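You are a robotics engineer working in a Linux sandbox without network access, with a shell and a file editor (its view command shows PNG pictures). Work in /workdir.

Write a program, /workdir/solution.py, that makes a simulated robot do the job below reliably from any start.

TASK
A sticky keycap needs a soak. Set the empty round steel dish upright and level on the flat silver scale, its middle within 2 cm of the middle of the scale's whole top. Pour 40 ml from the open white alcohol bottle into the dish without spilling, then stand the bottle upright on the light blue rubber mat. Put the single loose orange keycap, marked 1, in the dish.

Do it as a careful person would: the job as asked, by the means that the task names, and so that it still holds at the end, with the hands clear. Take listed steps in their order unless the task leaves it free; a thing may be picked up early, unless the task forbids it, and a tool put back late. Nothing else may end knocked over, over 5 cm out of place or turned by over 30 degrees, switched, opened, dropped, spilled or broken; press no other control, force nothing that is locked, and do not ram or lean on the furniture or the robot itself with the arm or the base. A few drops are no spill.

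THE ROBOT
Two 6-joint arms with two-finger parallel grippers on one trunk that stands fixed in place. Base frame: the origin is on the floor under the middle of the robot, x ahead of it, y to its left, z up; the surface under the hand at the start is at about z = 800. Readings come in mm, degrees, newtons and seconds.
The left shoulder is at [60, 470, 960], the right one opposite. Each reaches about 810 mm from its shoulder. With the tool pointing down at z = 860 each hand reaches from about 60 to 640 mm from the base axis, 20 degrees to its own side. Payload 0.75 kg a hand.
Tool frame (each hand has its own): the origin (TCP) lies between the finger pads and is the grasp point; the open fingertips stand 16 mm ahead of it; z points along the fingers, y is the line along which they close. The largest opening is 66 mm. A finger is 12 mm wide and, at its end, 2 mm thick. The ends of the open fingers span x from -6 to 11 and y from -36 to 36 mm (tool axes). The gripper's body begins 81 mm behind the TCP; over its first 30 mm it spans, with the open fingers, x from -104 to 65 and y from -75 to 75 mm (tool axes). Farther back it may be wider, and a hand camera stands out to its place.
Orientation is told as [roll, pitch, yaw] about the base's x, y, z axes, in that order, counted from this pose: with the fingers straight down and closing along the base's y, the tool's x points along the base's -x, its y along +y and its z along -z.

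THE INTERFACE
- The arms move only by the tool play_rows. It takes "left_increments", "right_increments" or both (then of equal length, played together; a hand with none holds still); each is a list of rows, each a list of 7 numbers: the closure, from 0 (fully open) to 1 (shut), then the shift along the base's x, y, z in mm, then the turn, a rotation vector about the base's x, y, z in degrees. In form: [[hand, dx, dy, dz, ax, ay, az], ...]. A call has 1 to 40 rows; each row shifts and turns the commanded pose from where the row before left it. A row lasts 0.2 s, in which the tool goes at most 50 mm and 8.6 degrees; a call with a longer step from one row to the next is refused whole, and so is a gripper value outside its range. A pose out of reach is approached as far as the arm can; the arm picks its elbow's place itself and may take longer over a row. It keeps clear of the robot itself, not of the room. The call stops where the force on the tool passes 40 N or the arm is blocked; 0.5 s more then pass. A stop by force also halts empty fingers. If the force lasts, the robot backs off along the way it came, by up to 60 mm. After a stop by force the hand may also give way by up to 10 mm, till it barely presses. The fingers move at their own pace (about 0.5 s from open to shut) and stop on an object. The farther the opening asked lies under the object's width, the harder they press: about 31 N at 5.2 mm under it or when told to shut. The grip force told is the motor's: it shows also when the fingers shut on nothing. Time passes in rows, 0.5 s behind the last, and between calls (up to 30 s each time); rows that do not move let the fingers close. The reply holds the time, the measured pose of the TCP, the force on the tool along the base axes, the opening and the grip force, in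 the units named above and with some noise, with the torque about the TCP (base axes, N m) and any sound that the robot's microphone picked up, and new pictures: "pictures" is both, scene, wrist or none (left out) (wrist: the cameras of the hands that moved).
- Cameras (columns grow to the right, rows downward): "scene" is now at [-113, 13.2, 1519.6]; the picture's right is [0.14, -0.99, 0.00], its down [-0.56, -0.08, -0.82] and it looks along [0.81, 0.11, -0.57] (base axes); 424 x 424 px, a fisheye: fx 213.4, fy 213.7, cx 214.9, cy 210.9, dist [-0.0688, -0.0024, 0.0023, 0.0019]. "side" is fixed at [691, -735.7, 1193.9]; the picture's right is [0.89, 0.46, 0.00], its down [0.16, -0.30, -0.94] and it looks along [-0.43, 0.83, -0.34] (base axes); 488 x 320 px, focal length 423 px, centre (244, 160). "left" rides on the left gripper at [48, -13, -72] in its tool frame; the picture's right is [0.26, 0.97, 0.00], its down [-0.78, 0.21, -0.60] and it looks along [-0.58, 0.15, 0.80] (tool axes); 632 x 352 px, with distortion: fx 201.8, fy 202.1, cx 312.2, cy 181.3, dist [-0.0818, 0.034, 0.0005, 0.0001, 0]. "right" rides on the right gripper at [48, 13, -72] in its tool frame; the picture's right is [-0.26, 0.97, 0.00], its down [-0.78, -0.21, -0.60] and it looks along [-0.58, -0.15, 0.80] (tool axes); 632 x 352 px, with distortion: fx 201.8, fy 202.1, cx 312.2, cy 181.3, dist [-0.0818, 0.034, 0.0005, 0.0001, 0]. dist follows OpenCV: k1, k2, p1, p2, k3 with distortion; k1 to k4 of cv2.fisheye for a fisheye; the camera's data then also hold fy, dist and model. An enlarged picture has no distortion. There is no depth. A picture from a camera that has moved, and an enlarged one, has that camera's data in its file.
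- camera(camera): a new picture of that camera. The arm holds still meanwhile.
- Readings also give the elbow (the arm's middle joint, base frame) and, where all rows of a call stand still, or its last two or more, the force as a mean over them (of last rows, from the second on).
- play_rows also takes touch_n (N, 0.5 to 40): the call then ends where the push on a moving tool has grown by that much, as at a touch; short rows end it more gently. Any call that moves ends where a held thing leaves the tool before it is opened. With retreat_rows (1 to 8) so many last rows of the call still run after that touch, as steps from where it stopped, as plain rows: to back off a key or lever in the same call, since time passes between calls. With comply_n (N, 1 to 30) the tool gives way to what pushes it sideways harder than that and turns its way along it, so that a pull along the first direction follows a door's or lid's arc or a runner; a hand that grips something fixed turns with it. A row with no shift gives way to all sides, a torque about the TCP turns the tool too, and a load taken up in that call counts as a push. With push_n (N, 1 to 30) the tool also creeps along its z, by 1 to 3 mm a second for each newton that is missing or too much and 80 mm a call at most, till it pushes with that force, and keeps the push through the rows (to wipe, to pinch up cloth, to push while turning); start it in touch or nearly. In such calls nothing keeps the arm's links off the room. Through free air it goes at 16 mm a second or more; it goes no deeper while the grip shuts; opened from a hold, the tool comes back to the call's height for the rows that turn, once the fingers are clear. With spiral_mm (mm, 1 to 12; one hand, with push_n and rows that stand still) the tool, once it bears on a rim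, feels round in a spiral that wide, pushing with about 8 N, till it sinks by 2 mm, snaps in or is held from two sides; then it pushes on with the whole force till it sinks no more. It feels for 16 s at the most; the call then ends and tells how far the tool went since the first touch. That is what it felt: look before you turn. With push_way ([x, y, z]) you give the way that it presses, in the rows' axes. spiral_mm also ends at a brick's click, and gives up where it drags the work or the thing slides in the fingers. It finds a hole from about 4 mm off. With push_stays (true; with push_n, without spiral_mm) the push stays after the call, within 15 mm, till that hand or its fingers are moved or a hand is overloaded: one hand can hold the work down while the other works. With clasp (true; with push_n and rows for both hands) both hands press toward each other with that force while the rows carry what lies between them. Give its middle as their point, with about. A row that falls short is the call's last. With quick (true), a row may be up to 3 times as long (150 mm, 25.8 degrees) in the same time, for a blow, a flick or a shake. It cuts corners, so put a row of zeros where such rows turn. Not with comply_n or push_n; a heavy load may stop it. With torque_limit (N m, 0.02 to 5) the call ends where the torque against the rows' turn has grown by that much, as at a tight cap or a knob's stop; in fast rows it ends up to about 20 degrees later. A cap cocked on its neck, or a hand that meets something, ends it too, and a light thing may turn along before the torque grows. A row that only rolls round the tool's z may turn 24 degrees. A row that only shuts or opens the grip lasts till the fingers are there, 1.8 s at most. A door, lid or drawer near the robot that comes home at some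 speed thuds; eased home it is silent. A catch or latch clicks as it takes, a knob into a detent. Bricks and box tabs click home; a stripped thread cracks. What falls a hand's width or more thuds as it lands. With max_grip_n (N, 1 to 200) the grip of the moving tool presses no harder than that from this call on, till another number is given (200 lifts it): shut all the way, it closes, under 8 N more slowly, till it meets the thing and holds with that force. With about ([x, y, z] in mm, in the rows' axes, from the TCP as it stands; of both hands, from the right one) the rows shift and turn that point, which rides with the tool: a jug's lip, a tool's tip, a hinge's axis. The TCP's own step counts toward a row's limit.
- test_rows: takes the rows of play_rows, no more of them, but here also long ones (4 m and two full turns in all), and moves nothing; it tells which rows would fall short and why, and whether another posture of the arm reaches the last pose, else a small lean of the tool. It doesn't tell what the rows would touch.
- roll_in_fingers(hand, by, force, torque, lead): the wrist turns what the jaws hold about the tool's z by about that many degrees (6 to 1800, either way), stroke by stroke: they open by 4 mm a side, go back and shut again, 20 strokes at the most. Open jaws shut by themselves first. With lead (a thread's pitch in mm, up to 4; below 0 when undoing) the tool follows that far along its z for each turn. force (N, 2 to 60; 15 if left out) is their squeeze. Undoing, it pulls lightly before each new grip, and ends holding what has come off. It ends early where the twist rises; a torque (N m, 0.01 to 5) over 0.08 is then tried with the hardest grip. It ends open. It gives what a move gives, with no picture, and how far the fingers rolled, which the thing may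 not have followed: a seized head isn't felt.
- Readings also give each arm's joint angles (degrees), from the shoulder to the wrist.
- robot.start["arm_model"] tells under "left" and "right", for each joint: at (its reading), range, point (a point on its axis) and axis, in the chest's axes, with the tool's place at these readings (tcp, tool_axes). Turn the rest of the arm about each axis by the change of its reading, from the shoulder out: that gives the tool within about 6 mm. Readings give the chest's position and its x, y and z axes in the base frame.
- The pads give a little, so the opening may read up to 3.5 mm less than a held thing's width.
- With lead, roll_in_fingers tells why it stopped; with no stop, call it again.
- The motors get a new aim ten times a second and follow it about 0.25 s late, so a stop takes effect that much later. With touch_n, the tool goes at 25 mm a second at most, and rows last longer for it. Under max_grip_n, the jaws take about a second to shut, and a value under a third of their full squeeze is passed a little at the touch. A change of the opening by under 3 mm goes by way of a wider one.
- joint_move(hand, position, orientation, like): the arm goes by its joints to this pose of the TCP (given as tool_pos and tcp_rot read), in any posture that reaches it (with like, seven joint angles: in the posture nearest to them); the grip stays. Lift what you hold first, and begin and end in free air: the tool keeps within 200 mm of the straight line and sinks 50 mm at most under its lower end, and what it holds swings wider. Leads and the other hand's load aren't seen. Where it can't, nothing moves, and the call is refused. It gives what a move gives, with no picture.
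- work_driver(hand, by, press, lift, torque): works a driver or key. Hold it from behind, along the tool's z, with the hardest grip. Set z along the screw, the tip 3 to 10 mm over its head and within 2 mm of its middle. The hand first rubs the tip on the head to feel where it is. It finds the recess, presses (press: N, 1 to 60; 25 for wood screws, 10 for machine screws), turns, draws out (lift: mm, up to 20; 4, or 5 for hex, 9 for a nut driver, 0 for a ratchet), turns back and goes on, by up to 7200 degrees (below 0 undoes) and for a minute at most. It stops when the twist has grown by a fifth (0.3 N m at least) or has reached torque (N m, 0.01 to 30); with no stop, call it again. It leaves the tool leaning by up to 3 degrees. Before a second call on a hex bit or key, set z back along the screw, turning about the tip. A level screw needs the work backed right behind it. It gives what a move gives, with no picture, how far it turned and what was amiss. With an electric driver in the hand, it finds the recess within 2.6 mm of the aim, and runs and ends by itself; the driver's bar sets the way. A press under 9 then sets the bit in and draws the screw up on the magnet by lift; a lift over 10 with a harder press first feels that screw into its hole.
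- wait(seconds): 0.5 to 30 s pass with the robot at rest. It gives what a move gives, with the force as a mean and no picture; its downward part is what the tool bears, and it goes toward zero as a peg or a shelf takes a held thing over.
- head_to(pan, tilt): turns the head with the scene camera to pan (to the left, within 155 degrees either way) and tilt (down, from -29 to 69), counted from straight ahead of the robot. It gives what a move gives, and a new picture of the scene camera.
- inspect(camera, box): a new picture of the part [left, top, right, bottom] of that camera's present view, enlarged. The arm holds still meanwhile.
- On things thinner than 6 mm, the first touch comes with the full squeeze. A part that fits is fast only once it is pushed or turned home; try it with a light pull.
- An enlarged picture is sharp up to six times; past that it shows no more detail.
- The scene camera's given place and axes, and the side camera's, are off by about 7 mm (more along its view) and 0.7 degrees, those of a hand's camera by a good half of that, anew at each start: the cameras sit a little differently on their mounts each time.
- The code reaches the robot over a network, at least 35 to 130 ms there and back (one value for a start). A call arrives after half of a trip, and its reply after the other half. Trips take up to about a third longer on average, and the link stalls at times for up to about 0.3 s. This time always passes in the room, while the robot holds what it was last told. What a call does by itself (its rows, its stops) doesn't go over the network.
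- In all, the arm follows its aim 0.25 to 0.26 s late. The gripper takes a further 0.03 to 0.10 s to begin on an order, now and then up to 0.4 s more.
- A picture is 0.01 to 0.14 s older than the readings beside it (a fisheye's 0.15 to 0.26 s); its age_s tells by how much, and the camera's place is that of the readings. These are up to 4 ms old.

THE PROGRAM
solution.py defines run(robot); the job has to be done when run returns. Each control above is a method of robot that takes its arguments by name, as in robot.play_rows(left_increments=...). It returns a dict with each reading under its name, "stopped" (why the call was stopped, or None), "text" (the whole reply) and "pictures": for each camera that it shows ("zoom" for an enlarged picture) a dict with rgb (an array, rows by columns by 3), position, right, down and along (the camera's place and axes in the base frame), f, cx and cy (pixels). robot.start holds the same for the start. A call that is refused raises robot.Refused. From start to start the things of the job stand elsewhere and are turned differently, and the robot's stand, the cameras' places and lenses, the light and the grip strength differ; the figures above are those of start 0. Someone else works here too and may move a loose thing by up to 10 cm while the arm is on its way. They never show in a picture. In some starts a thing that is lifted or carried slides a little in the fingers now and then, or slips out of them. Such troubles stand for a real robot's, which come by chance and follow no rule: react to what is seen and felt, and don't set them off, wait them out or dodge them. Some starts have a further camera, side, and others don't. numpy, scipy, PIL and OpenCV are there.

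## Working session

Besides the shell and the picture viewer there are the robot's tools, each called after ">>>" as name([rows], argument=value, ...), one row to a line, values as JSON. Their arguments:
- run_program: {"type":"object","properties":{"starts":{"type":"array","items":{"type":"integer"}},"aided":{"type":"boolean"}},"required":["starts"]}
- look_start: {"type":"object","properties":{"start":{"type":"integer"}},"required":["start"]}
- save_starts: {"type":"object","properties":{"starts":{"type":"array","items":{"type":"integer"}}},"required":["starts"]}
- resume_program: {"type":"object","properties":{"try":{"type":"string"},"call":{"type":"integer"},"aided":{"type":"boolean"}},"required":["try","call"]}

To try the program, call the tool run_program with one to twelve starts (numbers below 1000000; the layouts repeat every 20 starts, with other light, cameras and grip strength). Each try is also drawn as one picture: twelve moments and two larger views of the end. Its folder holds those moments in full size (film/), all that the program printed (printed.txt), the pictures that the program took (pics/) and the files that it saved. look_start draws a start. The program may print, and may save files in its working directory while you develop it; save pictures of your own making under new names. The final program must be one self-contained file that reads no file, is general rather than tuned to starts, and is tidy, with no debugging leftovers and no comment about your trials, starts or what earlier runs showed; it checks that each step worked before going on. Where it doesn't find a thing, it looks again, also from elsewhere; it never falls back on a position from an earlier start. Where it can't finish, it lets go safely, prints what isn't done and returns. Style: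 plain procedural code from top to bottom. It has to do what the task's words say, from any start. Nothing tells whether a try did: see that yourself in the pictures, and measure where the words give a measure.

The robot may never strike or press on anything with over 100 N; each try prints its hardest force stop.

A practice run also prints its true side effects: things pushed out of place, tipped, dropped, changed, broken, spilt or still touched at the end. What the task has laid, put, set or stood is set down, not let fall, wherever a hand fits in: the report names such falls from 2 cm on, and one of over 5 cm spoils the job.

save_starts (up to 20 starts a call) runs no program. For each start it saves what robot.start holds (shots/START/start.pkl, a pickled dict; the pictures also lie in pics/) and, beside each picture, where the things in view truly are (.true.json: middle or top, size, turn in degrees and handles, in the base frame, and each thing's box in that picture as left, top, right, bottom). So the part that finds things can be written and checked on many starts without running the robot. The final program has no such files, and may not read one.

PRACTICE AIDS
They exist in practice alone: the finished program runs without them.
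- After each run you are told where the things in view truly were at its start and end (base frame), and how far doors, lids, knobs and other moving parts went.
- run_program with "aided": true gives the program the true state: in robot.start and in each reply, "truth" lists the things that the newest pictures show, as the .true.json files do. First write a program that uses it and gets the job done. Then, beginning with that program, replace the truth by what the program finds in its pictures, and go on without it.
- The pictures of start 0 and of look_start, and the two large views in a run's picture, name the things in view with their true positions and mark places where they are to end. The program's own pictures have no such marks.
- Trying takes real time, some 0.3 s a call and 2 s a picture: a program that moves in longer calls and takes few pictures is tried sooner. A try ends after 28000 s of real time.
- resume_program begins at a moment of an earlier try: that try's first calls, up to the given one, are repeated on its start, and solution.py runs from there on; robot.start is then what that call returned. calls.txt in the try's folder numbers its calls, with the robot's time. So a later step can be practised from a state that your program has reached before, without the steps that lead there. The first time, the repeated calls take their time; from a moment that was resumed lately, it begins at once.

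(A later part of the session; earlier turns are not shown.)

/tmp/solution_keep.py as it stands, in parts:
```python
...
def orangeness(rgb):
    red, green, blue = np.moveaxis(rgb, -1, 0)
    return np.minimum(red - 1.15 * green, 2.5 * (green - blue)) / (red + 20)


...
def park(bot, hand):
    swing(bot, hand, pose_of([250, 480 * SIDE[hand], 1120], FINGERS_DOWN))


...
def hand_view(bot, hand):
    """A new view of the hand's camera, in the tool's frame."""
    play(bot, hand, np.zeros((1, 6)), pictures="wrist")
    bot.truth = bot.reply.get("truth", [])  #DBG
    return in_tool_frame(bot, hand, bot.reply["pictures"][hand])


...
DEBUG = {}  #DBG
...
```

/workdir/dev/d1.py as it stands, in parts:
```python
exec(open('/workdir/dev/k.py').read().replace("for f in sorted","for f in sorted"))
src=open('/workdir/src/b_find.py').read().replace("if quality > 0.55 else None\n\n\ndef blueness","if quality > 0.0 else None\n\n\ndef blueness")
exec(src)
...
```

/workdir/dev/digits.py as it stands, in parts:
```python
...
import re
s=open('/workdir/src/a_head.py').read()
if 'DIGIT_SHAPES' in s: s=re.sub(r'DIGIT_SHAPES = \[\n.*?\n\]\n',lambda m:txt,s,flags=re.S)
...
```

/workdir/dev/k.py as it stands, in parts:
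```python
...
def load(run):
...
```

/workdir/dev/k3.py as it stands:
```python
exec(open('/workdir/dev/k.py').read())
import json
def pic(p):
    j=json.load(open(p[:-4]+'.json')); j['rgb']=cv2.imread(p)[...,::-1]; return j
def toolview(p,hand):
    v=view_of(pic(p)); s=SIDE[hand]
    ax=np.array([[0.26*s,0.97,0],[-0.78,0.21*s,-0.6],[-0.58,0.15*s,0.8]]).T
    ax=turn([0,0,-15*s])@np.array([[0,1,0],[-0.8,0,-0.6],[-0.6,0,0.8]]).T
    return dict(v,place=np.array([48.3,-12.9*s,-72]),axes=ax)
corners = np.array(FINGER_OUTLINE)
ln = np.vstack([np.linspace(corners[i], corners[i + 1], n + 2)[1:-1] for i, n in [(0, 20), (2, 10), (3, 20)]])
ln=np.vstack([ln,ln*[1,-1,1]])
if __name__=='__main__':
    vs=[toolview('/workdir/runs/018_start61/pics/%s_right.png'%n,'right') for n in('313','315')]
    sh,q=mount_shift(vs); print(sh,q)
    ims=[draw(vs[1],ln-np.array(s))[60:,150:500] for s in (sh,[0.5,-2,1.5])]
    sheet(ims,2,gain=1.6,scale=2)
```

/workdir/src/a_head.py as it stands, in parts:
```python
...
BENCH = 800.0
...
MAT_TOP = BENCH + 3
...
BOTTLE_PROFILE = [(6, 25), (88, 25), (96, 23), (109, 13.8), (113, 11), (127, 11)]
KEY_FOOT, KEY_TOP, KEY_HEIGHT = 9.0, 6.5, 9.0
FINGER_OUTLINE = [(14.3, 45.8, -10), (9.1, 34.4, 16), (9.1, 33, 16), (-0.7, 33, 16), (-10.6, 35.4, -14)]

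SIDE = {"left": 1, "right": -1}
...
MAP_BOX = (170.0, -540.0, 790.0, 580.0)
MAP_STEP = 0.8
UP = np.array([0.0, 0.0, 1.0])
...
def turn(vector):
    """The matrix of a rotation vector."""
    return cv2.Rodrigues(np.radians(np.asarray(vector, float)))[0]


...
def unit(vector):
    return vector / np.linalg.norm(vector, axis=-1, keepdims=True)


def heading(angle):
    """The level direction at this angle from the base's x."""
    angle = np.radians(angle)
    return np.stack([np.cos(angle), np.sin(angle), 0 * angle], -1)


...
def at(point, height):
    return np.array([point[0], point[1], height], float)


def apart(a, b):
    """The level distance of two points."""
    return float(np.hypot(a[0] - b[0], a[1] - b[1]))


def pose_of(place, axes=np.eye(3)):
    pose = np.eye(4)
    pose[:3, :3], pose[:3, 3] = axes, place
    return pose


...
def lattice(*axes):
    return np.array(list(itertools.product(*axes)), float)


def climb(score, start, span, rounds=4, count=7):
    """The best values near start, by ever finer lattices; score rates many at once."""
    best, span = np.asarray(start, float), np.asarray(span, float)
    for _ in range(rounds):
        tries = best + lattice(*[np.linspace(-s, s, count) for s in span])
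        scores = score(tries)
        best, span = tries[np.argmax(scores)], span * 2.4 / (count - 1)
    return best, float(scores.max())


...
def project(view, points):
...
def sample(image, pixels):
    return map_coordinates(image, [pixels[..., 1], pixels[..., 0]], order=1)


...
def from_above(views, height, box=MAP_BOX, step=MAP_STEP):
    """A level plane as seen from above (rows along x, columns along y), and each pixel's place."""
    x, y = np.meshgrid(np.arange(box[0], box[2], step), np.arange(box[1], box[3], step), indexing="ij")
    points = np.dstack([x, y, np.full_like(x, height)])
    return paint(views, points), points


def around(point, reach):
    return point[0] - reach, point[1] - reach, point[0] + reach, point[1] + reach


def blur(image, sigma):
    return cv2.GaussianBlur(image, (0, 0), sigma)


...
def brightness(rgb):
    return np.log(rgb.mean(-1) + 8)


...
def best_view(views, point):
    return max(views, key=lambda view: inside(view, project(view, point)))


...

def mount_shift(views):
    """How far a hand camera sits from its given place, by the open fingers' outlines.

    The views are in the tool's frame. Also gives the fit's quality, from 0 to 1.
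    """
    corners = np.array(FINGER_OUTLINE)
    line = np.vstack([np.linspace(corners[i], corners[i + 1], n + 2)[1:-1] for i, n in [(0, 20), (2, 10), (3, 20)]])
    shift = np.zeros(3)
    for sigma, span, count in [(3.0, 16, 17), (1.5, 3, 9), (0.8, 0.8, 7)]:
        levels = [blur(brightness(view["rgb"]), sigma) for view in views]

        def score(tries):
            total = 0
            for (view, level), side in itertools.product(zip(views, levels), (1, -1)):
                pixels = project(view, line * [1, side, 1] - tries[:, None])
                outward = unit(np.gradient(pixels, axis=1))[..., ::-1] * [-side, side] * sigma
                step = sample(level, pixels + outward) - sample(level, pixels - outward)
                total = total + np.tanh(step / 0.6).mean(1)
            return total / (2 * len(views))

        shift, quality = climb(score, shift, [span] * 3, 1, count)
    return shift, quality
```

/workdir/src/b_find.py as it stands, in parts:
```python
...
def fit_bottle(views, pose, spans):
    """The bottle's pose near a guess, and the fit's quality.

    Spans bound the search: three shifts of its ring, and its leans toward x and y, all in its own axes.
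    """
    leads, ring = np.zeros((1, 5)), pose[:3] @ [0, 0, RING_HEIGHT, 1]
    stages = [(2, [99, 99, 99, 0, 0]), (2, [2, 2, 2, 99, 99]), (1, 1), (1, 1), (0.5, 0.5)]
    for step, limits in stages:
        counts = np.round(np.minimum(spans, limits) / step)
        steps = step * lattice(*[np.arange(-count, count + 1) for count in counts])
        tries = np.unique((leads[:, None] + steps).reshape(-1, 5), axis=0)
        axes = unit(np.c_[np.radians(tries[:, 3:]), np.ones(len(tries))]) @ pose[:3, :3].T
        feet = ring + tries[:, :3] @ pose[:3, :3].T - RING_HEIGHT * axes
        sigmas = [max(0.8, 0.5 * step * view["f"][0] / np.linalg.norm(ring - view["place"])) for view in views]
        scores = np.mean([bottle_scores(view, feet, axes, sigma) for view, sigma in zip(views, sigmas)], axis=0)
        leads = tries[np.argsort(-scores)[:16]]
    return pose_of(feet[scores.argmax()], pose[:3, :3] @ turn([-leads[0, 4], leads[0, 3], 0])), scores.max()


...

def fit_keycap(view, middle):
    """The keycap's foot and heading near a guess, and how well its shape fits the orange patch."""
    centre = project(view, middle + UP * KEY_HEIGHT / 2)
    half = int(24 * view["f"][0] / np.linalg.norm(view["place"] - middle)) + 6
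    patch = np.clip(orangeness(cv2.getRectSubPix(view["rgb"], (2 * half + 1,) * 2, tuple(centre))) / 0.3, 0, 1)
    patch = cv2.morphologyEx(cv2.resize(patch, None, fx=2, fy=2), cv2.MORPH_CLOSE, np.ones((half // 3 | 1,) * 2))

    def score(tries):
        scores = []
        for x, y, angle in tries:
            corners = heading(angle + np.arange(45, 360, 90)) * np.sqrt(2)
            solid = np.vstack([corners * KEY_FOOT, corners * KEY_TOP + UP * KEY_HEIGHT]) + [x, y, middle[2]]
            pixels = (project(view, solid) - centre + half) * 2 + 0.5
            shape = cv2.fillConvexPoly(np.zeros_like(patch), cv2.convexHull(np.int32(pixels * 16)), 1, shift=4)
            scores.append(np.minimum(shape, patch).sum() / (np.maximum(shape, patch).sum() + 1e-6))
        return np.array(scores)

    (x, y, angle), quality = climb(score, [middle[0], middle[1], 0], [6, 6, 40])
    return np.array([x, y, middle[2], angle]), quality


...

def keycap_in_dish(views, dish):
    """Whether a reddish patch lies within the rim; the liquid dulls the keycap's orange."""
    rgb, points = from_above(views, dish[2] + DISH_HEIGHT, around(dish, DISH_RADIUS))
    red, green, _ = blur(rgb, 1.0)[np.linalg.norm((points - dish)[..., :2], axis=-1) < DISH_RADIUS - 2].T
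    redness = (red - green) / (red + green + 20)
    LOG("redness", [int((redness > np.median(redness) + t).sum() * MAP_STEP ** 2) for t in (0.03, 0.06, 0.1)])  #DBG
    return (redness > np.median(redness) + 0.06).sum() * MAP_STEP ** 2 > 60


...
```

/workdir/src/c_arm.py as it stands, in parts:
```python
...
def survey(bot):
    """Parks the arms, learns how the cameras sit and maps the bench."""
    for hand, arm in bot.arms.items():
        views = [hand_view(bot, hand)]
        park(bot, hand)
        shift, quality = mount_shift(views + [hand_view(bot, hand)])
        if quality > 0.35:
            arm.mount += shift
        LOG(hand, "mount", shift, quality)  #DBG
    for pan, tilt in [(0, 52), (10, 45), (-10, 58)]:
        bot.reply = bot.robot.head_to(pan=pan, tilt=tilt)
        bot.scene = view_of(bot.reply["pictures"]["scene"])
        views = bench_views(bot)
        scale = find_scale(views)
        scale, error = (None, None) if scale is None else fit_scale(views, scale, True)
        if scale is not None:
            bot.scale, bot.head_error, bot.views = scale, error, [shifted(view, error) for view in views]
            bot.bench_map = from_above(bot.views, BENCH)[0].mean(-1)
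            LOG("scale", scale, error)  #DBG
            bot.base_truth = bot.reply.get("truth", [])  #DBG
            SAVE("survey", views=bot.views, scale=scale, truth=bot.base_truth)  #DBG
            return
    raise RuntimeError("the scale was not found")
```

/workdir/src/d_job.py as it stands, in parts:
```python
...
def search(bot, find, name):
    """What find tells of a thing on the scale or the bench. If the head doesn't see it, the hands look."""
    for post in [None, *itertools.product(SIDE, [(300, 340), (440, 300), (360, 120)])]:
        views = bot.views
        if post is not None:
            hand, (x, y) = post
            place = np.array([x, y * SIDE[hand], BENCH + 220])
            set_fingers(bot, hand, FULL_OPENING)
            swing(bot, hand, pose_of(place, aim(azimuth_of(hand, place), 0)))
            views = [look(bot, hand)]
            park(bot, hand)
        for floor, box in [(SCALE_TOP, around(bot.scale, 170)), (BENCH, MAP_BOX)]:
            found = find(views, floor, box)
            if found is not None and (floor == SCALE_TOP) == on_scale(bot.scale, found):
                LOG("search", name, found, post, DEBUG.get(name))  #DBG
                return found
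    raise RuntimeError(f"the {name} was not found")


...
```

View /workdir/dev/o.png

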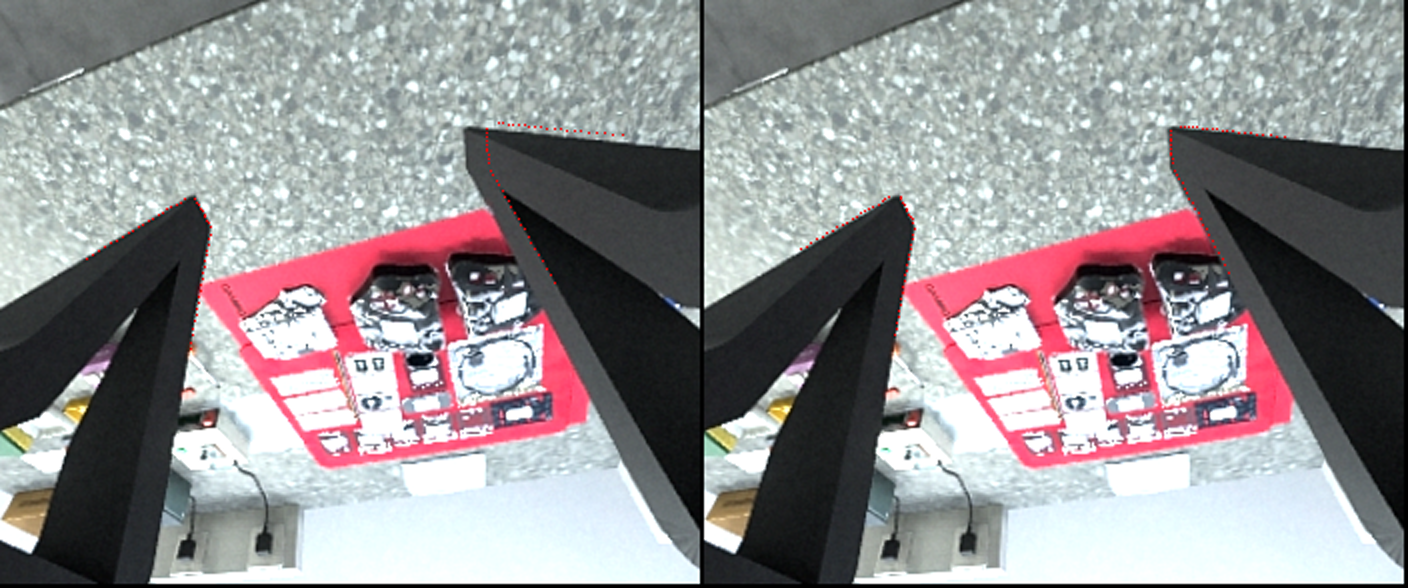

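```bash
cd /workdir && python3 - <<'E'
s=open('src/a_head.py').read()
a=s.index('    shift = np.zeros(3)\n    for sigma, span, count')
s=s[:a]+'''    leads = np.zeros((1, 3))
    for sigma, step, count in [(2.5, 2, 8), (1.5, 0.8, 2), (0.8, 0.2, 2)]:
        tries, scores = neighbours(leads, step, [count] * 3), 0
        for view, side in itertools.product(views, (1, -1)):
            level = blur(brightness(view["rgb"]), sigma)
            pixels = project(view, line * [1, side, 1] - tries[:, None])
            outward = unit(np.gradient(pixels, axis=1))[..., ::-1] * [-side, side] * sigma
            scores += np.tanh((sample(level, pixels + outward) - sample(level, pixels - outward)) / 0.6).mean(1)
        leads = tries[np.argsort(-scores)[:40]]
    return leads[0], scores.max() / (2 * len(views))
'''
s=s.replace('''def climb(score''','''def neighbours(leads, step, counts):
    """All values within so many steps of any of the leads."""
    steps = step * lattice(*[np.arange(-count, count + 1) for count in counts])
    return np.unique((leads[:, None] + steps).reshape(-1, len(counts)).round(3), axis=0)


def climb(score''')
open('src/a_head.py','w').write(s)
s=open('src/b_find.py').read()
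s=s.replace('''        counts = np.round(np.minimum(spans, limits) / step)
        steps = step * lattice(*[np.arange(-count, count + 1) for count in counts])
        tries = np.unique((leads[:, None] + steps).reshape(-1, 5), axis=0)
''','''        tries = neighbours(leads, step, np.round(np.minimum(spans, limits) / step))
''')
open('src/b_find.py','w').write(s)
E
cat > dev/k4.py <<'E'
exec(open('/workdir/dev/k3.py').read().split("if __name__")[0])
import os
for d in sorted(glob.glob('/workdir/runs/01[4568]*')):
    for hand in SIDE:
        ps=[p for p in sorted(glob.glob(d+'/pics/*_%s.png'%hand)) if not os.path.basename(p).startswith('000')][:2]
        vs=[toolview(p,hand) for p in ps]
        t=time.time(); a,q=mount_shift(vs); t=time.time()-t
        b=[mount_shift([v]) for v in vs]
        old=[l for l in open(d+'/log.txt') if hand+' mount' in l][0].strip()
        print(d[-11:],a,'%.2f'%q,'| singles off %.1f %.1f q %.2f %.2f'%(np.linalg.norm(b[0][0]-a),np.linalg.norm(b[1][0]-a),b[0][1],b[1][1]),old,'%.1fs'%t)
E
python3 dev/k4.py
```

```text
014_start41 [ 2.6  4.  -4.6] 0.70 | singles off 0.3 0.0 q 0.71 0.69 left mount [ 1.2  5.2 -3.7] 0.70 0.4s
014_start41 [ 0.8 -0.4  0. ] 0.75 | singles off 0.0 0.2 q 0.80 0.70 right mount [1.  0.  0.7] 0.76 0.4s
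014_start42 [0.8 3.2 5.2] 0.77 | singles off 0.0 0.0 q 0.80 0.74 left mount [1.7 4.5 6.3] 0.78 0.4s
014_start42 [-0.8 -2.2 -1.6] 0.81 | singles off 0.0 0.0 q 0.84 0.78 right mount [-1.  -3.2 -0.4] 0.78 0.4s
014_start43 [ 3.2  2.8 -0.4] 0.68 | singles off 0.0 0.0 q 0.69 0.67 left mount [1.5 3.7 0.5] 0.67 0.4s
014_start43 [-4.4  1.   0.4] 0.77 | singles off 0.3 0.2 q 0.82 0.72 right mount [-4.3  1.2  1.3] 0.76 0.4s
014_start44 [-1.8  1.  -0.6] 0.69 | singles off 0.0 0.0 q 0.71 0.67 left mount [-3.2  1.2  0.5] 0.69 0.4s
014_start44 [-5.8 -2.6  1.8] 0.70 | singles off 0.2 0.0 q 0.71 0.70 right mount [-6.3 -2.5  2. ] 0.69 0.4s
014_start59 [3.  3.6 1.8] 0.71 | singles off 0.0 0.2 q 0.74 0.69 left mount [1.7 4.  2.5] 0.72 0.4s
014_start59 [-4.8  0.   6. ] 0.74 | singles off 0.0 0.0 q 0.73 0.75 right mount [-5.   0.3  7. ] 0.72 0.4s
015_start45 [3.4 0.  4. ] 0.71 | singles off 0.4 0.0 q 0.73 0.70 left mount [ 3.7 -1.2  5.8] 0.72 0.4s
015_start45 [-1.2 -5.   4.8] 0.70 | singles off 0.2 0.0 q 0.69 0.70 right mount [-2.  -5.5  5.8] 0.68 0.3s
015_start46 [-3.2  1.2  6.2] 0.74 | singles off 0.2 0.0 q 0.78 0.71 left mount [-3.7  2.5  7.2] 0.74 0.4s
015_start46 [ 2.2 -0.4 -5. ] 0.77 | singles off 0.2 0.0 q 0.81 0.74 right mount [ 2.3 -0.3 -4. ] 0.76 0.4s
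015_start47 [0.8 1.2 0. ] 0.75 | singles off 0.0 0.0 q 0.78 0.71 left mount [1.5 2.8 1.2] 0.76 0.3s
015_start47 [ 3.8 -1.4  4.6] 0.69 | singles off 0.2 0.0 q 0.71 0.67 right mount [ 4.  -2.   5.5] 0.68 0.4s
015_start48 [ 1.6 -0.2 -3.8] 0.67 | singles off 0.0 0.2 q 0.69 0.66 left mount [-0.3 -0.8 -2.7] 0.66 0.4s
015_start48 [-3.   2.   0.4] 0.71 | singles off 0.3 0.0 q 0.73 0.69 right mount [-3.5  2.5  0.8] 0.68 0.4s
015_start49 [-7.   2.4  6.2] 0.69 | singles off 0.3 0.2 q 0.71 0.67 left mount [-6.3  1.7  6.8] 0.69 0.4s
015_start49 [-1.2 -1.2 -4.6] 0.72 | singles off 0.0 0.2 q 0.76 0.68 right mount [-2.8 -2.  -4.5] 0.69 0.4s
015_start50 [ 3.  -0.2  2.8] 0.80 | singles off 0.0 0.0 q 0.81 0.79 left mount [ 4.  -0.3  3.7] 0.79 0.4s
015_start50 [ 7.8  3.2 -5.4] 0.72 | singles off 0.2 0.3 q 0.78 0.66 right mount [ 8.5  2.8 -6.2] 0.71 0.4s
015_start51 [-1.6  1.   0.2] 0.74 | singles off 0.2 0.3 q 0.78 0.70 left mount [-3.   1.7  1. ] 0.70 0.4s
015_start51 [ 8.4 -1.4 -5.6] 0.68 | singles off 0.4 0.0 q 0.69 0.66 right mount [ 8.5 -1.2 -5.2] 0.65 0.4s
015_start52 [-1.   5.6  6.6] 0.79 | singles off 0.0 0.0 q 0.82 0.76 left mount [0.  6.  7.2] 0.75 0.4s
015_start52 [ 2.6  3.2 -0.8] 0.73 | singles off 0.0 0.0 q 0.77 0.70 right mount [ 2.5  2.5 -0.2] 0.71 0.4s
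016_start53 [-1.8 -1.  -2.4] 0.70 | singles off 0.3 0.0 q 0.74 0.66 left mount [-3.2 -1.5 -1. ] 0.66 0.4s
016_start53 [ 2.  -0.2  0.4] 0.73 | singles off 0.0 0.7 q 0.77 0.69 right mount [1.7 0.5 0.8] 0.70 0.3s
016_start54 [-0.8 -4.6 -1.4] 0.75 | singles off 0.2 0.0 q 0.78 0.72 left mount [-1.7 -4.8 -0. ] 0.75 0.4s
016_start54 [ 4.4  0.6 -0.6] 0.76 | singles off 0.2 0.0 q 0.80 0.73 right mount [4.3 1.  0.4] 0.74 0.4s
016_start55 [-4.4  1.2  3.8] 0.76 | singles off 0.0 0.0 q 0.79 0.73 left mount [-6.   1.   4.8] 0.75 0.4s
016_start55 [ 3.  -6.6  0.2] 0.68 | singles off 0.4 0.0 q 0.70 0.67 right mount [ 3.  -6.3  0.7] 0.67 0.4s
016_start56 [0.6 1.2 1.6] 0.78 | singles off 0.0 0.0 q 0.80 0.75 left mount [1.5 1.5 2.5] 0.75 0.4s
016_start56 [-3.4  0.8  2.2] 0.68 | singles off 0.0 0.0 q 0.71 0.64 right mount [-4.   0.   2.8] 0.67 0.3s
016_start57 [-3.4  0.8  0.8] 0.66 | singles off 0.0 0.2 q 0.70 0.62 left mount [-3.2  2.   1.5] 0.64 0.4s
016_start57 [ 3.6 -1.6  0.2] 0.74 | singles off 0.3 0.0 q 0.79 0.69 right mount [ 4.  -2.5  0.8] 0.72 0.4s
016_start58 [-0.2  4.8 -2.6] 0.77 | singles off 0.0 0.2 q 0.79 0.75 left mount [-0.8  6.5 -2. ] 0.76 0.4s
016_start58 [-3.2 -2.   5.4] 0.73 | singles off 0.0 0.2 q 0.75 0.70 right mount [-3.  -2.   6.8] 0.74 0.4s
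016_start60 [ 0.4 -1.   5.4] 0.75 | singles off 0.0 0.0 q 0.77 0.73 left mount [1.7 0.5 6.5] 0.76 0.4s
016_start60 [-2.  -2.4  0.8] 0.78 | singles off 0.0 0.0 q 0.82 0.75 right mount [-2.  -3.   1.7] 0.77 0.4s
016_start61 [-2.8  0.2  7.2] 0.75 | singles off 0.0 0.2 q 0.73 0.77 left mount [-3.2 -0.8  8. ] 0.75 0.4s
016_start61 [ 1.  -1.6  1. ] 0.77 | singles off 0.3 0.0 q 0.84 0.71 right mount [ 0.5 -2.   1.5] 0.75 0.4s
016_start62 [-1.   1.8  3.6] 0.73 | singles off 0.0 0.0 q 0.74 0.72 left mount [-2.8  2.8  5. ] 0.73 0.4s
016_start62 [-1.8  1.2  0.8] 0.72 | singles off 0.0 0.0 q 0.74 0.70 right mount [-1.5  1.5  2. ] 0.71 0.3s
016_start63 [-5.2 -0.4  3.6] 0.71 | singles off 0.0 0.0 q 0.74 0.69 left mount [-6.3 -1.2  4.5] 0.71 0.4s
016_start63 [-5.8  0.2  8.6] 0.78 | singles off 0.2 0.0 q 0.83 0.73 right mount [-6.3  0.5  9.3] 0.77 0.4s
016_start64 [-0.8 -1.8 -2. ] 0.76 | singles off 0.0 0.0 q 0.76 0.75 left mount [-2.3 -2.3 -1.2] 0.76 0.4s
016_start64 [-1.6  0.6  2.2] 0.65 | singles off 0.0 0.2 q 0.67 0.64 right mount [-2.   0.8  2.8] 0.64 0.4s
016_start65 [-5.   3.4  6.2] 0.72 | singles off 0.0 0.2 q 0.73 0.72 left mount [-4.3  2.3  7.3] 0.64 0.4s
016_start65 [2.  6.8 2.4] 0.66 | singles off 0.0 0.0 q 0.68 0.65 right mount [1.  6.3 3.5] 0.66 0.3s
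018_start61 [-2.8  0.2  7. ] 0.77 | singles off 0.0 0.2 q 0.77 0.77 left mount [-3.  -0.5  8. ] 0.77 0.3s
018_start61 [ 1.  -1.6  0.8] 0.70 | singles off 0.2 0.0 q 0.67 0.73 right mount [-2.3 -4.8  8.5] 0.56 0.3s
```

```bash
cd /workdir && rm -rf dev/src_v2 && cp -r src dev/src_v2 && python3 - <<'E'
def sub(path, a, b):
    s=open(path).read(); assert s.count(a)==1, (path,a,s.count(a)); open(path,'w').write(s.replace(a,b))
def between(path, a, b, new):
    s=open(path).read(); i=s.index(a); j=s.index(b,i); open(path,'w').write(s[:i]+new+s[j:])
A,B,C,D=['src/%s.py'%n for n in('a_head','b_find','c_arm','d_job')]
# one view is enough for the mount
s=open(A).read(); i=s.index('def mount_shift'); open(A,'w').write(s[:i]+'''def mount_shift(view):
    """How far a hand camera sits from its given place, by the open fingers' outlines, and the fit's quality."""
    corners = np.array(FINGER_OUTLINE)
    edges = np.vstack([np.linspace(corners[i], corners[i + 1], n + 2)[1:-1] for i, n in [(0, 20), (2, 10), (3, 20)]])
    leads = np.zeros((1, 3))
    for sigma, step, count in [(2.5, 2, 8), (1.5, 0.8, 2), (0.8, 0.2, 2)]:
        level, tries, scores = blur(brightness(view["rgb"]), sigma), neighbours(leads, step, [count] * 3), 0
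        for side in (1, -1):
            pixels = project(view, edges * [1, side, 1] - tries[:, None])
            outward = unit(np.gradient(pixels, axis=1))[..., ::-1] * [-side, side] * sigma
            scores += np.tanh((sample(level, pixels + outward) - sample(level, pixels - outward)) / 0.6).mean(1) / 2
        leads = tries[np.argsort(-scores)[:40]]
    return leads[0], scores.max()
''')
sub(C,'''        views = [hand_view(bot, hand)]
        park(bot, hand)
        shift, quality = mount_shift(views + [hand_view(bot, hand)])
''','''        park(bot, hand)
        shift, quality = mount_shift(hand_view(bot, hand))
''')
sub(A,'KEY_FOOT, KEY_TOP, KEY_HEIGHT = 9.0, 6.5, 9.0\n','''KEY_CORNERS = np.array([(x, y, z) for half, z in [(9, 0), (6.5, 9)] for x in (-half, half) for y in (-half, half)])
UPRIGHT, ON_ITS_SIDE, UPSIDE_DOWN = 0.0, 105.0, 180.0  # the tilts at which the keycap rests
''')
between(B,'def fit_keycap','def keycap_in_dish','''def resting(place, axes):
    """The pose of the keycap's open side when it is turned so, with its lowest corner at this place's height."""
    return pose_of(place - UP * (KEY_CORNERS @ axes[2]).min(), axes)


def keycap_pose(keycap):
    return resting(keycap[:3], turn(UP * keycap[3]) @ turn([0, keycap[4], 0]))


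def fit_keycap(view, middle, tilts):
    """The keycap near a guess, and by how many mm its outline misses that of the orange patch."""
    centre, mm = project(view, middle + UP * 5), np.linalg.norm(view["place"] - middle) / view["f"][0]
    half = int(24 / mm) + 4
    patch = cv2.resize(cv2.getRectSubPix(view["rgb"], (2 * half + 1,) * 2, tuple(centre)), (192, 192))
    count, labels, stats, _ = cv2.connectedComponentsWithStats(np.uint8(orangeness(blur(patch, 1)) > 0.15))
    if count < 2:
        return None, np.inf
    pixels = np.argwhere(labels == 1 + stats[1:, cv2.CC_STAT_AREA].argmax())[:, ::-1]
    ways = heading(np.arange(0, 360, 15))[:, :2].T
    extents = (((pixels - 95.5) * (2 * half + 1) / 192 + centre) @ ways).max(0)
    fits = []
    for tilt, angle in itertools.product(tilts, range(0, 360, 45)):
        def misses(v):
            pose = keycap_pose(np.array([v[0], v[1], middle[2], v[2], tilt]))
            outline = (project(view, KEY_CORNERS @ pose[:3, :3].T + pose[:3, 3]) @ ways).max(0)
            return np.r_[(outline - extents) * mm + v[3], v[3]]

        if angle < 90 or tilt == ON_ITS_SIDE:
            fit = least_squares(misses, [middle[0], middle[1], angle, 0], x_scale=[1, 1, 6, 1], ftol=1e-3)
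            fits.append((np.array([*fit.x[:2], middle[2], fit.x[2], tilt]), np.sqrt(np.mean(fit.fun ** 2))))
    DEBUG.update(keyfits=[round(float(min([f[1] for f in fits if f[0][4] == t], default=9)), 2) for t in (0, 105, 180)])  #DBG
    return min(fits, key=lambda fit: fit[1])


def find_keycap(views, floor, box=MAP_BOX, tilts=(UPRIGHT, ON_ITS_SIDE, UPSIDE_DOWN)):
    """The lone orange keycap (x, y, height of its ground, heading, tilt toward that heading), or None."""
    rgb, points = from_above(views, floor + 5, box)
    mask = cv2.morphologyEx(np.uint8(orangeness(blur(rgb, 0.8)) > 0.15), cv2.MORPH_CLOSE, np.ones((5, 5)))
    count, labels, stats, _ = cv2.connectedComponentsWithStats(mask)
    fits = []
    for label in range(1, count):
        if 90 < stats[label, cv2.CC_STAT_AREA] * MAP_STEP ** 2 < 900:
            middle = points[labels == label].mean(0)
            fits.append(fit_keycap(best_view(views, middle), at(middle, floor), tilts))
    DEBUG.update(keycap=[round(float(f[1]), 2) for f in fits], last=([round(float(f[1]), 2) for f in fits], DEBUG.get("keyfits")))  #DBG
    keycap, miss = min(fits, key=lambda fit: fit[1], default=(None, np.inf))
    return keycap if miss < 1.5 else None


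''')
E
cat > dev/k5.py <<'E'
exec(open('/workdir/dev/k.py').read())
for run in sys.argv[1:]:
    R=load(run)
    for r in R:
        if r.tag in('survey','views'):
            t=time.time(); k=find_keycap(r.views,BENCH); print(run,r.tag,k,DEBUG['last'],'%.1f'%(time.time()-t))
        if r.tag=='look':
            T=[t for t in r.truth if 'keycap' in t['name']]
            if T and T[0]['centre'][2]<812 and apart(T[0]['centre'],r.pose[:3,3])<260:
                k=find_keycap([r.view],BENCH if T[0]['centre'][2]<806 or T[0]['tilt']<120 else MAT_TOP,around(T[0]['centre'],40)); print('   ',T[0]['centre'],T[0]['tilt'],k,DEBUG['last'],r.pose[2,3].round())
E
python3 dev/k5.py 016_start61 015_start52 | cut -c1-170
```

```text
016_start61 survey [ 332.6 -147.2  800.   146.6  105. ] ([0.9], [1.35, 0.9, 1.36]) 1.1
016_start61 views [ 332.6 -147.2  800.   146.2  105. ] ([0.9], [1.34, 0.9, 1.38]) 1.0
    [330.0, -150.0, 804.0] 0 None ([2.15], [2.9, 2.15, 3.32]) 931.0
    [330.0, -150.0, 804.0] 0 None ([], [2.9, 2.15, 3.32]) 901.0
016_start61 views [ 332.5 -147.2  800.   145.7  105. ] ([0.91], [1.39, 0.91, 1.42]) 1.0
    [330.0, -150.0, 804.0] 0 [ 335.7 -147.5  800.    -1.7    0. ] ([0.4], [0.4, 0.77, 0.57]) 885.0
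    [330.0, -150.0, 804.0] 0 [ 335.6 -147.5  800.     0.     0. ] ([0.44], [0.44, 0.67, 0.6]) 895.0
    [330.0, -150.0, 804.0] 0 [ 335.6 -147.5  800.    -1.7    0. ] ([0.31], [0.31, 0.67, 0.6]) 850.0
    [330.0, -150.0, 804.0] 0 [ 335.7 -147.5  800.    -1.5    0. ] ([0.27], [0.27, 0.76, 0.64]) 817.0
016_start61 views [500.6  49.4 800.  -16.2 180. ] ([0.69], [0.79, 1.09, 0.69]) 0.9
    [492.0, 48.0, 807.0] 180 None ([], [0.79, 1.09, 0.69]) 1005.0
    [492.0, 48.0, 807.0] 180 [495.5  49.5 803.  -13.7 180. ] ([1.01], [1.04, 1.09, 1.01]) 1004.0
    [492.0, 48.0, 807.0] 180 [496.2  48.5 803.   -9.6 180. ] ([0.81], [0.96, 1.17, 0.81]) 1004.0
    [492.0, 48.0, 807.0] 180 [497.1  49.1 803.  -14.8 180. ] ([0.67], [1.04, 1.4, 0.67]) 855.0
    [492.0, 48.0, 807.0] 180 [497.8  48.9 803.  -10.5 180. ] ([0.57], [1.0, 1.29, 0.57]) 879.0
    [492.0, 48.0, 807.0] 180 [497.4  48.8 803.  -14.7 180. ] ([0.57], [1.07, 1.45, 0.57]) 842.0
    [492.0, 48.0, 807.0] 180 [497.4  48.5 803.  -16.5 180. ] ([0.39], [1.05, 1.58, 0.39]) 820.0
016_start61 views [477.2  43.5 800.  208.  105. ] ([1.41], [1.78, 1.41, 1.78]) 1.0
    [462.0, 41.0, 808.0] 105 None ([], [1.78, 1.41, 1.78]) 1006.0
    [462.0, 41.0, 808.0] 105 [469.5  40.  800.  -11.2 105. ] ([1.19], [1.27, 1.19, 1.36]) 1006.0
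    [462.0, 41.0, 808.0] 105 [467.4  41.7 800.   47.8 180. ] ([0.74], [0.77, 0.76, 0.74]) 1001.0
    [462.0, 41.0, 808.0] 105 [464.9  38.8 800.   48.8 105. ] ([0.44], [0.7, 0.44, 0.49]) 865.0
    [462.0, 41.0, 808.0] 105 [465.   38.8 800.   53.6 105. ] ([0.47], [0.62, 0.47, 0.63]) 890.0
    [462.0, 41.0, 808.0] 105 [464.7  38.5 800.   49.3 105. ] ([0.42], [0.74, 0.42, 0.52]) 845.0
    [462.0, 40.0, 808.0] 105 [465.3  38.  800.   53.6 105. ] ([0.38], [0.96, 0.38, 0.64]) 836.0
016_start61 views [477.6  41.7 800.  206.9 105. ] ([1.23], [1.59, 1.23, 1.61]) 1.0
    [463.0, 39.0, 808.0] 105 [476.4  35.8 800.   50.7   0. ] ([1.18], [1.18, 1.23, 1.35]) 1004.0
    [463.0, 39.0, 808.0] 105 [468.9  41.8 800.  239.3 105. ] ([0.72], [1.03, 0.72, 0.76]) 1003.0
    [463.0, 39.0, 808.0] 105 [466.   36.9 800.  414.  105. ] ([0.43], [0.66, 0.43, 0.48]) 865.0
    [463.0, 39.0, 808.0] 105 [466.4  37.3 800.   54.5 105. ] ([0.35], [0.56, 0.35, 0.61]) 888.0
    [463.0, 39.0, 808.0] 105 [466.   36.7 800.   54.4 105. ] ([0.43], [0.73, 0.43, 0.53]) 847.0
016_start61 views [476.3  41.3 800.  205.5 105. ] ([1.1], [1.4, 1.1, 1.33]) 0.9
    [463.0, 39.0, 808.0] 105 [476.5  35.5 800.   50.7   0. ] ([1.2], [1.2, 1.21, 1.36]) 1005.0
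    [463.0, 39.0, 808.0] 105 [469.6  40.8 800.  227.7 105. ] ([0.67], [0.98, 0.67, 0.71]) 1002.0
    [463.0, 39.0, 808.0] 105 [466.   36.7 800.   54.6 105. ] ([0.43], [0.7, 0.43, 0.6]) 864.0
    [463.0, 39.0, 808.0] 105 [466.2  36.8 800.   57.5 105. ] ([0.42], [0.64, 0.42, 0.61]) 886.0
    [463.0, 39.0, 808.0] 105 [466.2  36.7 800.   58.1 105. ] ([0.36], [0.8, 0.36, 0.57]) 846.0
016_start61 views [475.6  41.3 800.  205.7 105. ] ([0.99], [1.49, 0.99, 1.31]) 0.9
    [463.0, 39.0, 808.0] 105 [467.4  41.7 800.  245.4 105. ] ([0.77], [1.1, 0.77, 0.87]) 920.0
    [463.0, 39.0, 808.0] 105 [467.9  41.5 800.  242.8 105. ] ([0.8], [1.47, 0.8, 1.17]) 943.0
    [463.0, 39.0, 808.0] 105 [466.   37.8 800.   55.8 105. ] ([0.67], [1.34, 0.67, 1.09]) 905.0
    [463.0, 39.0, 808.0] 105 None ([], [1.34, 0.67, 1.09]) 869.0
016_start61 views [475.5  41.3 800.  206.2 105. ] ([1.01], [1.53, 1.01, 1.33]) 0.9
    [463.0, 39.0, 808.0] 105 [466.1  37.8 800.   54.6 105. ] ([0.76], [0.97, 0.76, 0.79]) 922.0
    [463.0, 39.0, 808.0] 105 [467.7  41.6 800.  243.9 105. ] ([0.76], [1.31, 0.76, 1.08]) 944.0
    [463.0, 39.0, 808.0] 105 [467.6  41.8 800.  248.4 105. ] ([0.81], [1.31, 0.81, 0.92]) 906.0
    [463.0, 39.0, 808.0] 105 None ([], [1.31, 0.81, 0.92]) 866.0
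016_start61 views None ([], [1.31, 0.81, 0.92]) 0.9
016_start61 views None ([], [1.31, 0.81, 0.92]) 0.9
016_start61 views None ([], [1.31, 0.81, 0.92]) 0.9
015_start52 survey [ 336.8 -204.5  800.    -1.7    0. ] ([0.34], [0.34, 1.19, 0.65]) 0.9
015_start52 views [ 336.8 -204.6  800.    -1.9    0. ] ([0.34], [0.34, 1.18, 0.69]) 0.9
    [330.0, -200.0, 804.0] 0 None ([], [0.34, 1.18, 0.69]) 936.0
    [330.0, -200.0, 804.0] 0 None ([], [0.34, 1.18, 0.69]) 904.0
    [330.0, -200.0, 804.0] 0 None ([], [0.34, 1.18, 0.69]) 865.0
015_start52 views [ 336.8 -204.6  800.    -1.9    0. ] ([0.36], [0.36, 1.19, 0.66]) 0.9
    [330.0, -200.0, 804.0] 0 [ 337.1 -204.3  800.     1.7    0. ] ([0.39], [0.39, 0.8, 0.59]) 889.0
    [330.0, -200.0, 804.0] 0 [ 337.1 -204.4  800.     1.6    0. ] ([0.4], [0.4, 0.76, 0.53]) 896.0
    [330.0, -200.0, 804.0] 0 [ 337.  -204.3  800.     1.2    0. ] ([0.34], [0.34, 0.87, 0.64]) 849.0
    [330.0, -200.0, 804.0] 0 [ 337.1 -204.4  800.     0.3    0. ] ([0.32], [0.32, 0.95, 0.65]) 818.0
015_start52 views [457.8 -64.1 800.   41.5 180. ] ([0.36], [0.61, 1.39, 0.36]) 0.9
    [450.0, -58.0, 804.0] 180 [457.4 -63.5 800.   44.2 180. ] ([0.43], [0.44, 0.98, 0.43]) 874.0
    [450.0, -58.0, 804.0] 180 [459.8 -62.8 800.   43.6   0. ] ([0.39], [0.39, 0.92, 0.48]) 896.0
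    [450.0, -58.0, 804.0] 180 [457.6 -63.7 800.   43.8 180. ] ([0.41], [0.45, 0.89, 0.41]) 848.0
    [450.0, -58.0, 804.0] 180 [457.6 -63.5 800.   42.4 180. ] ([0.34], [0.61, 1.03, 0.34]) 817.0
015_start52 views None ([], [0.61, 1.03, 0.34]) 0.9
```

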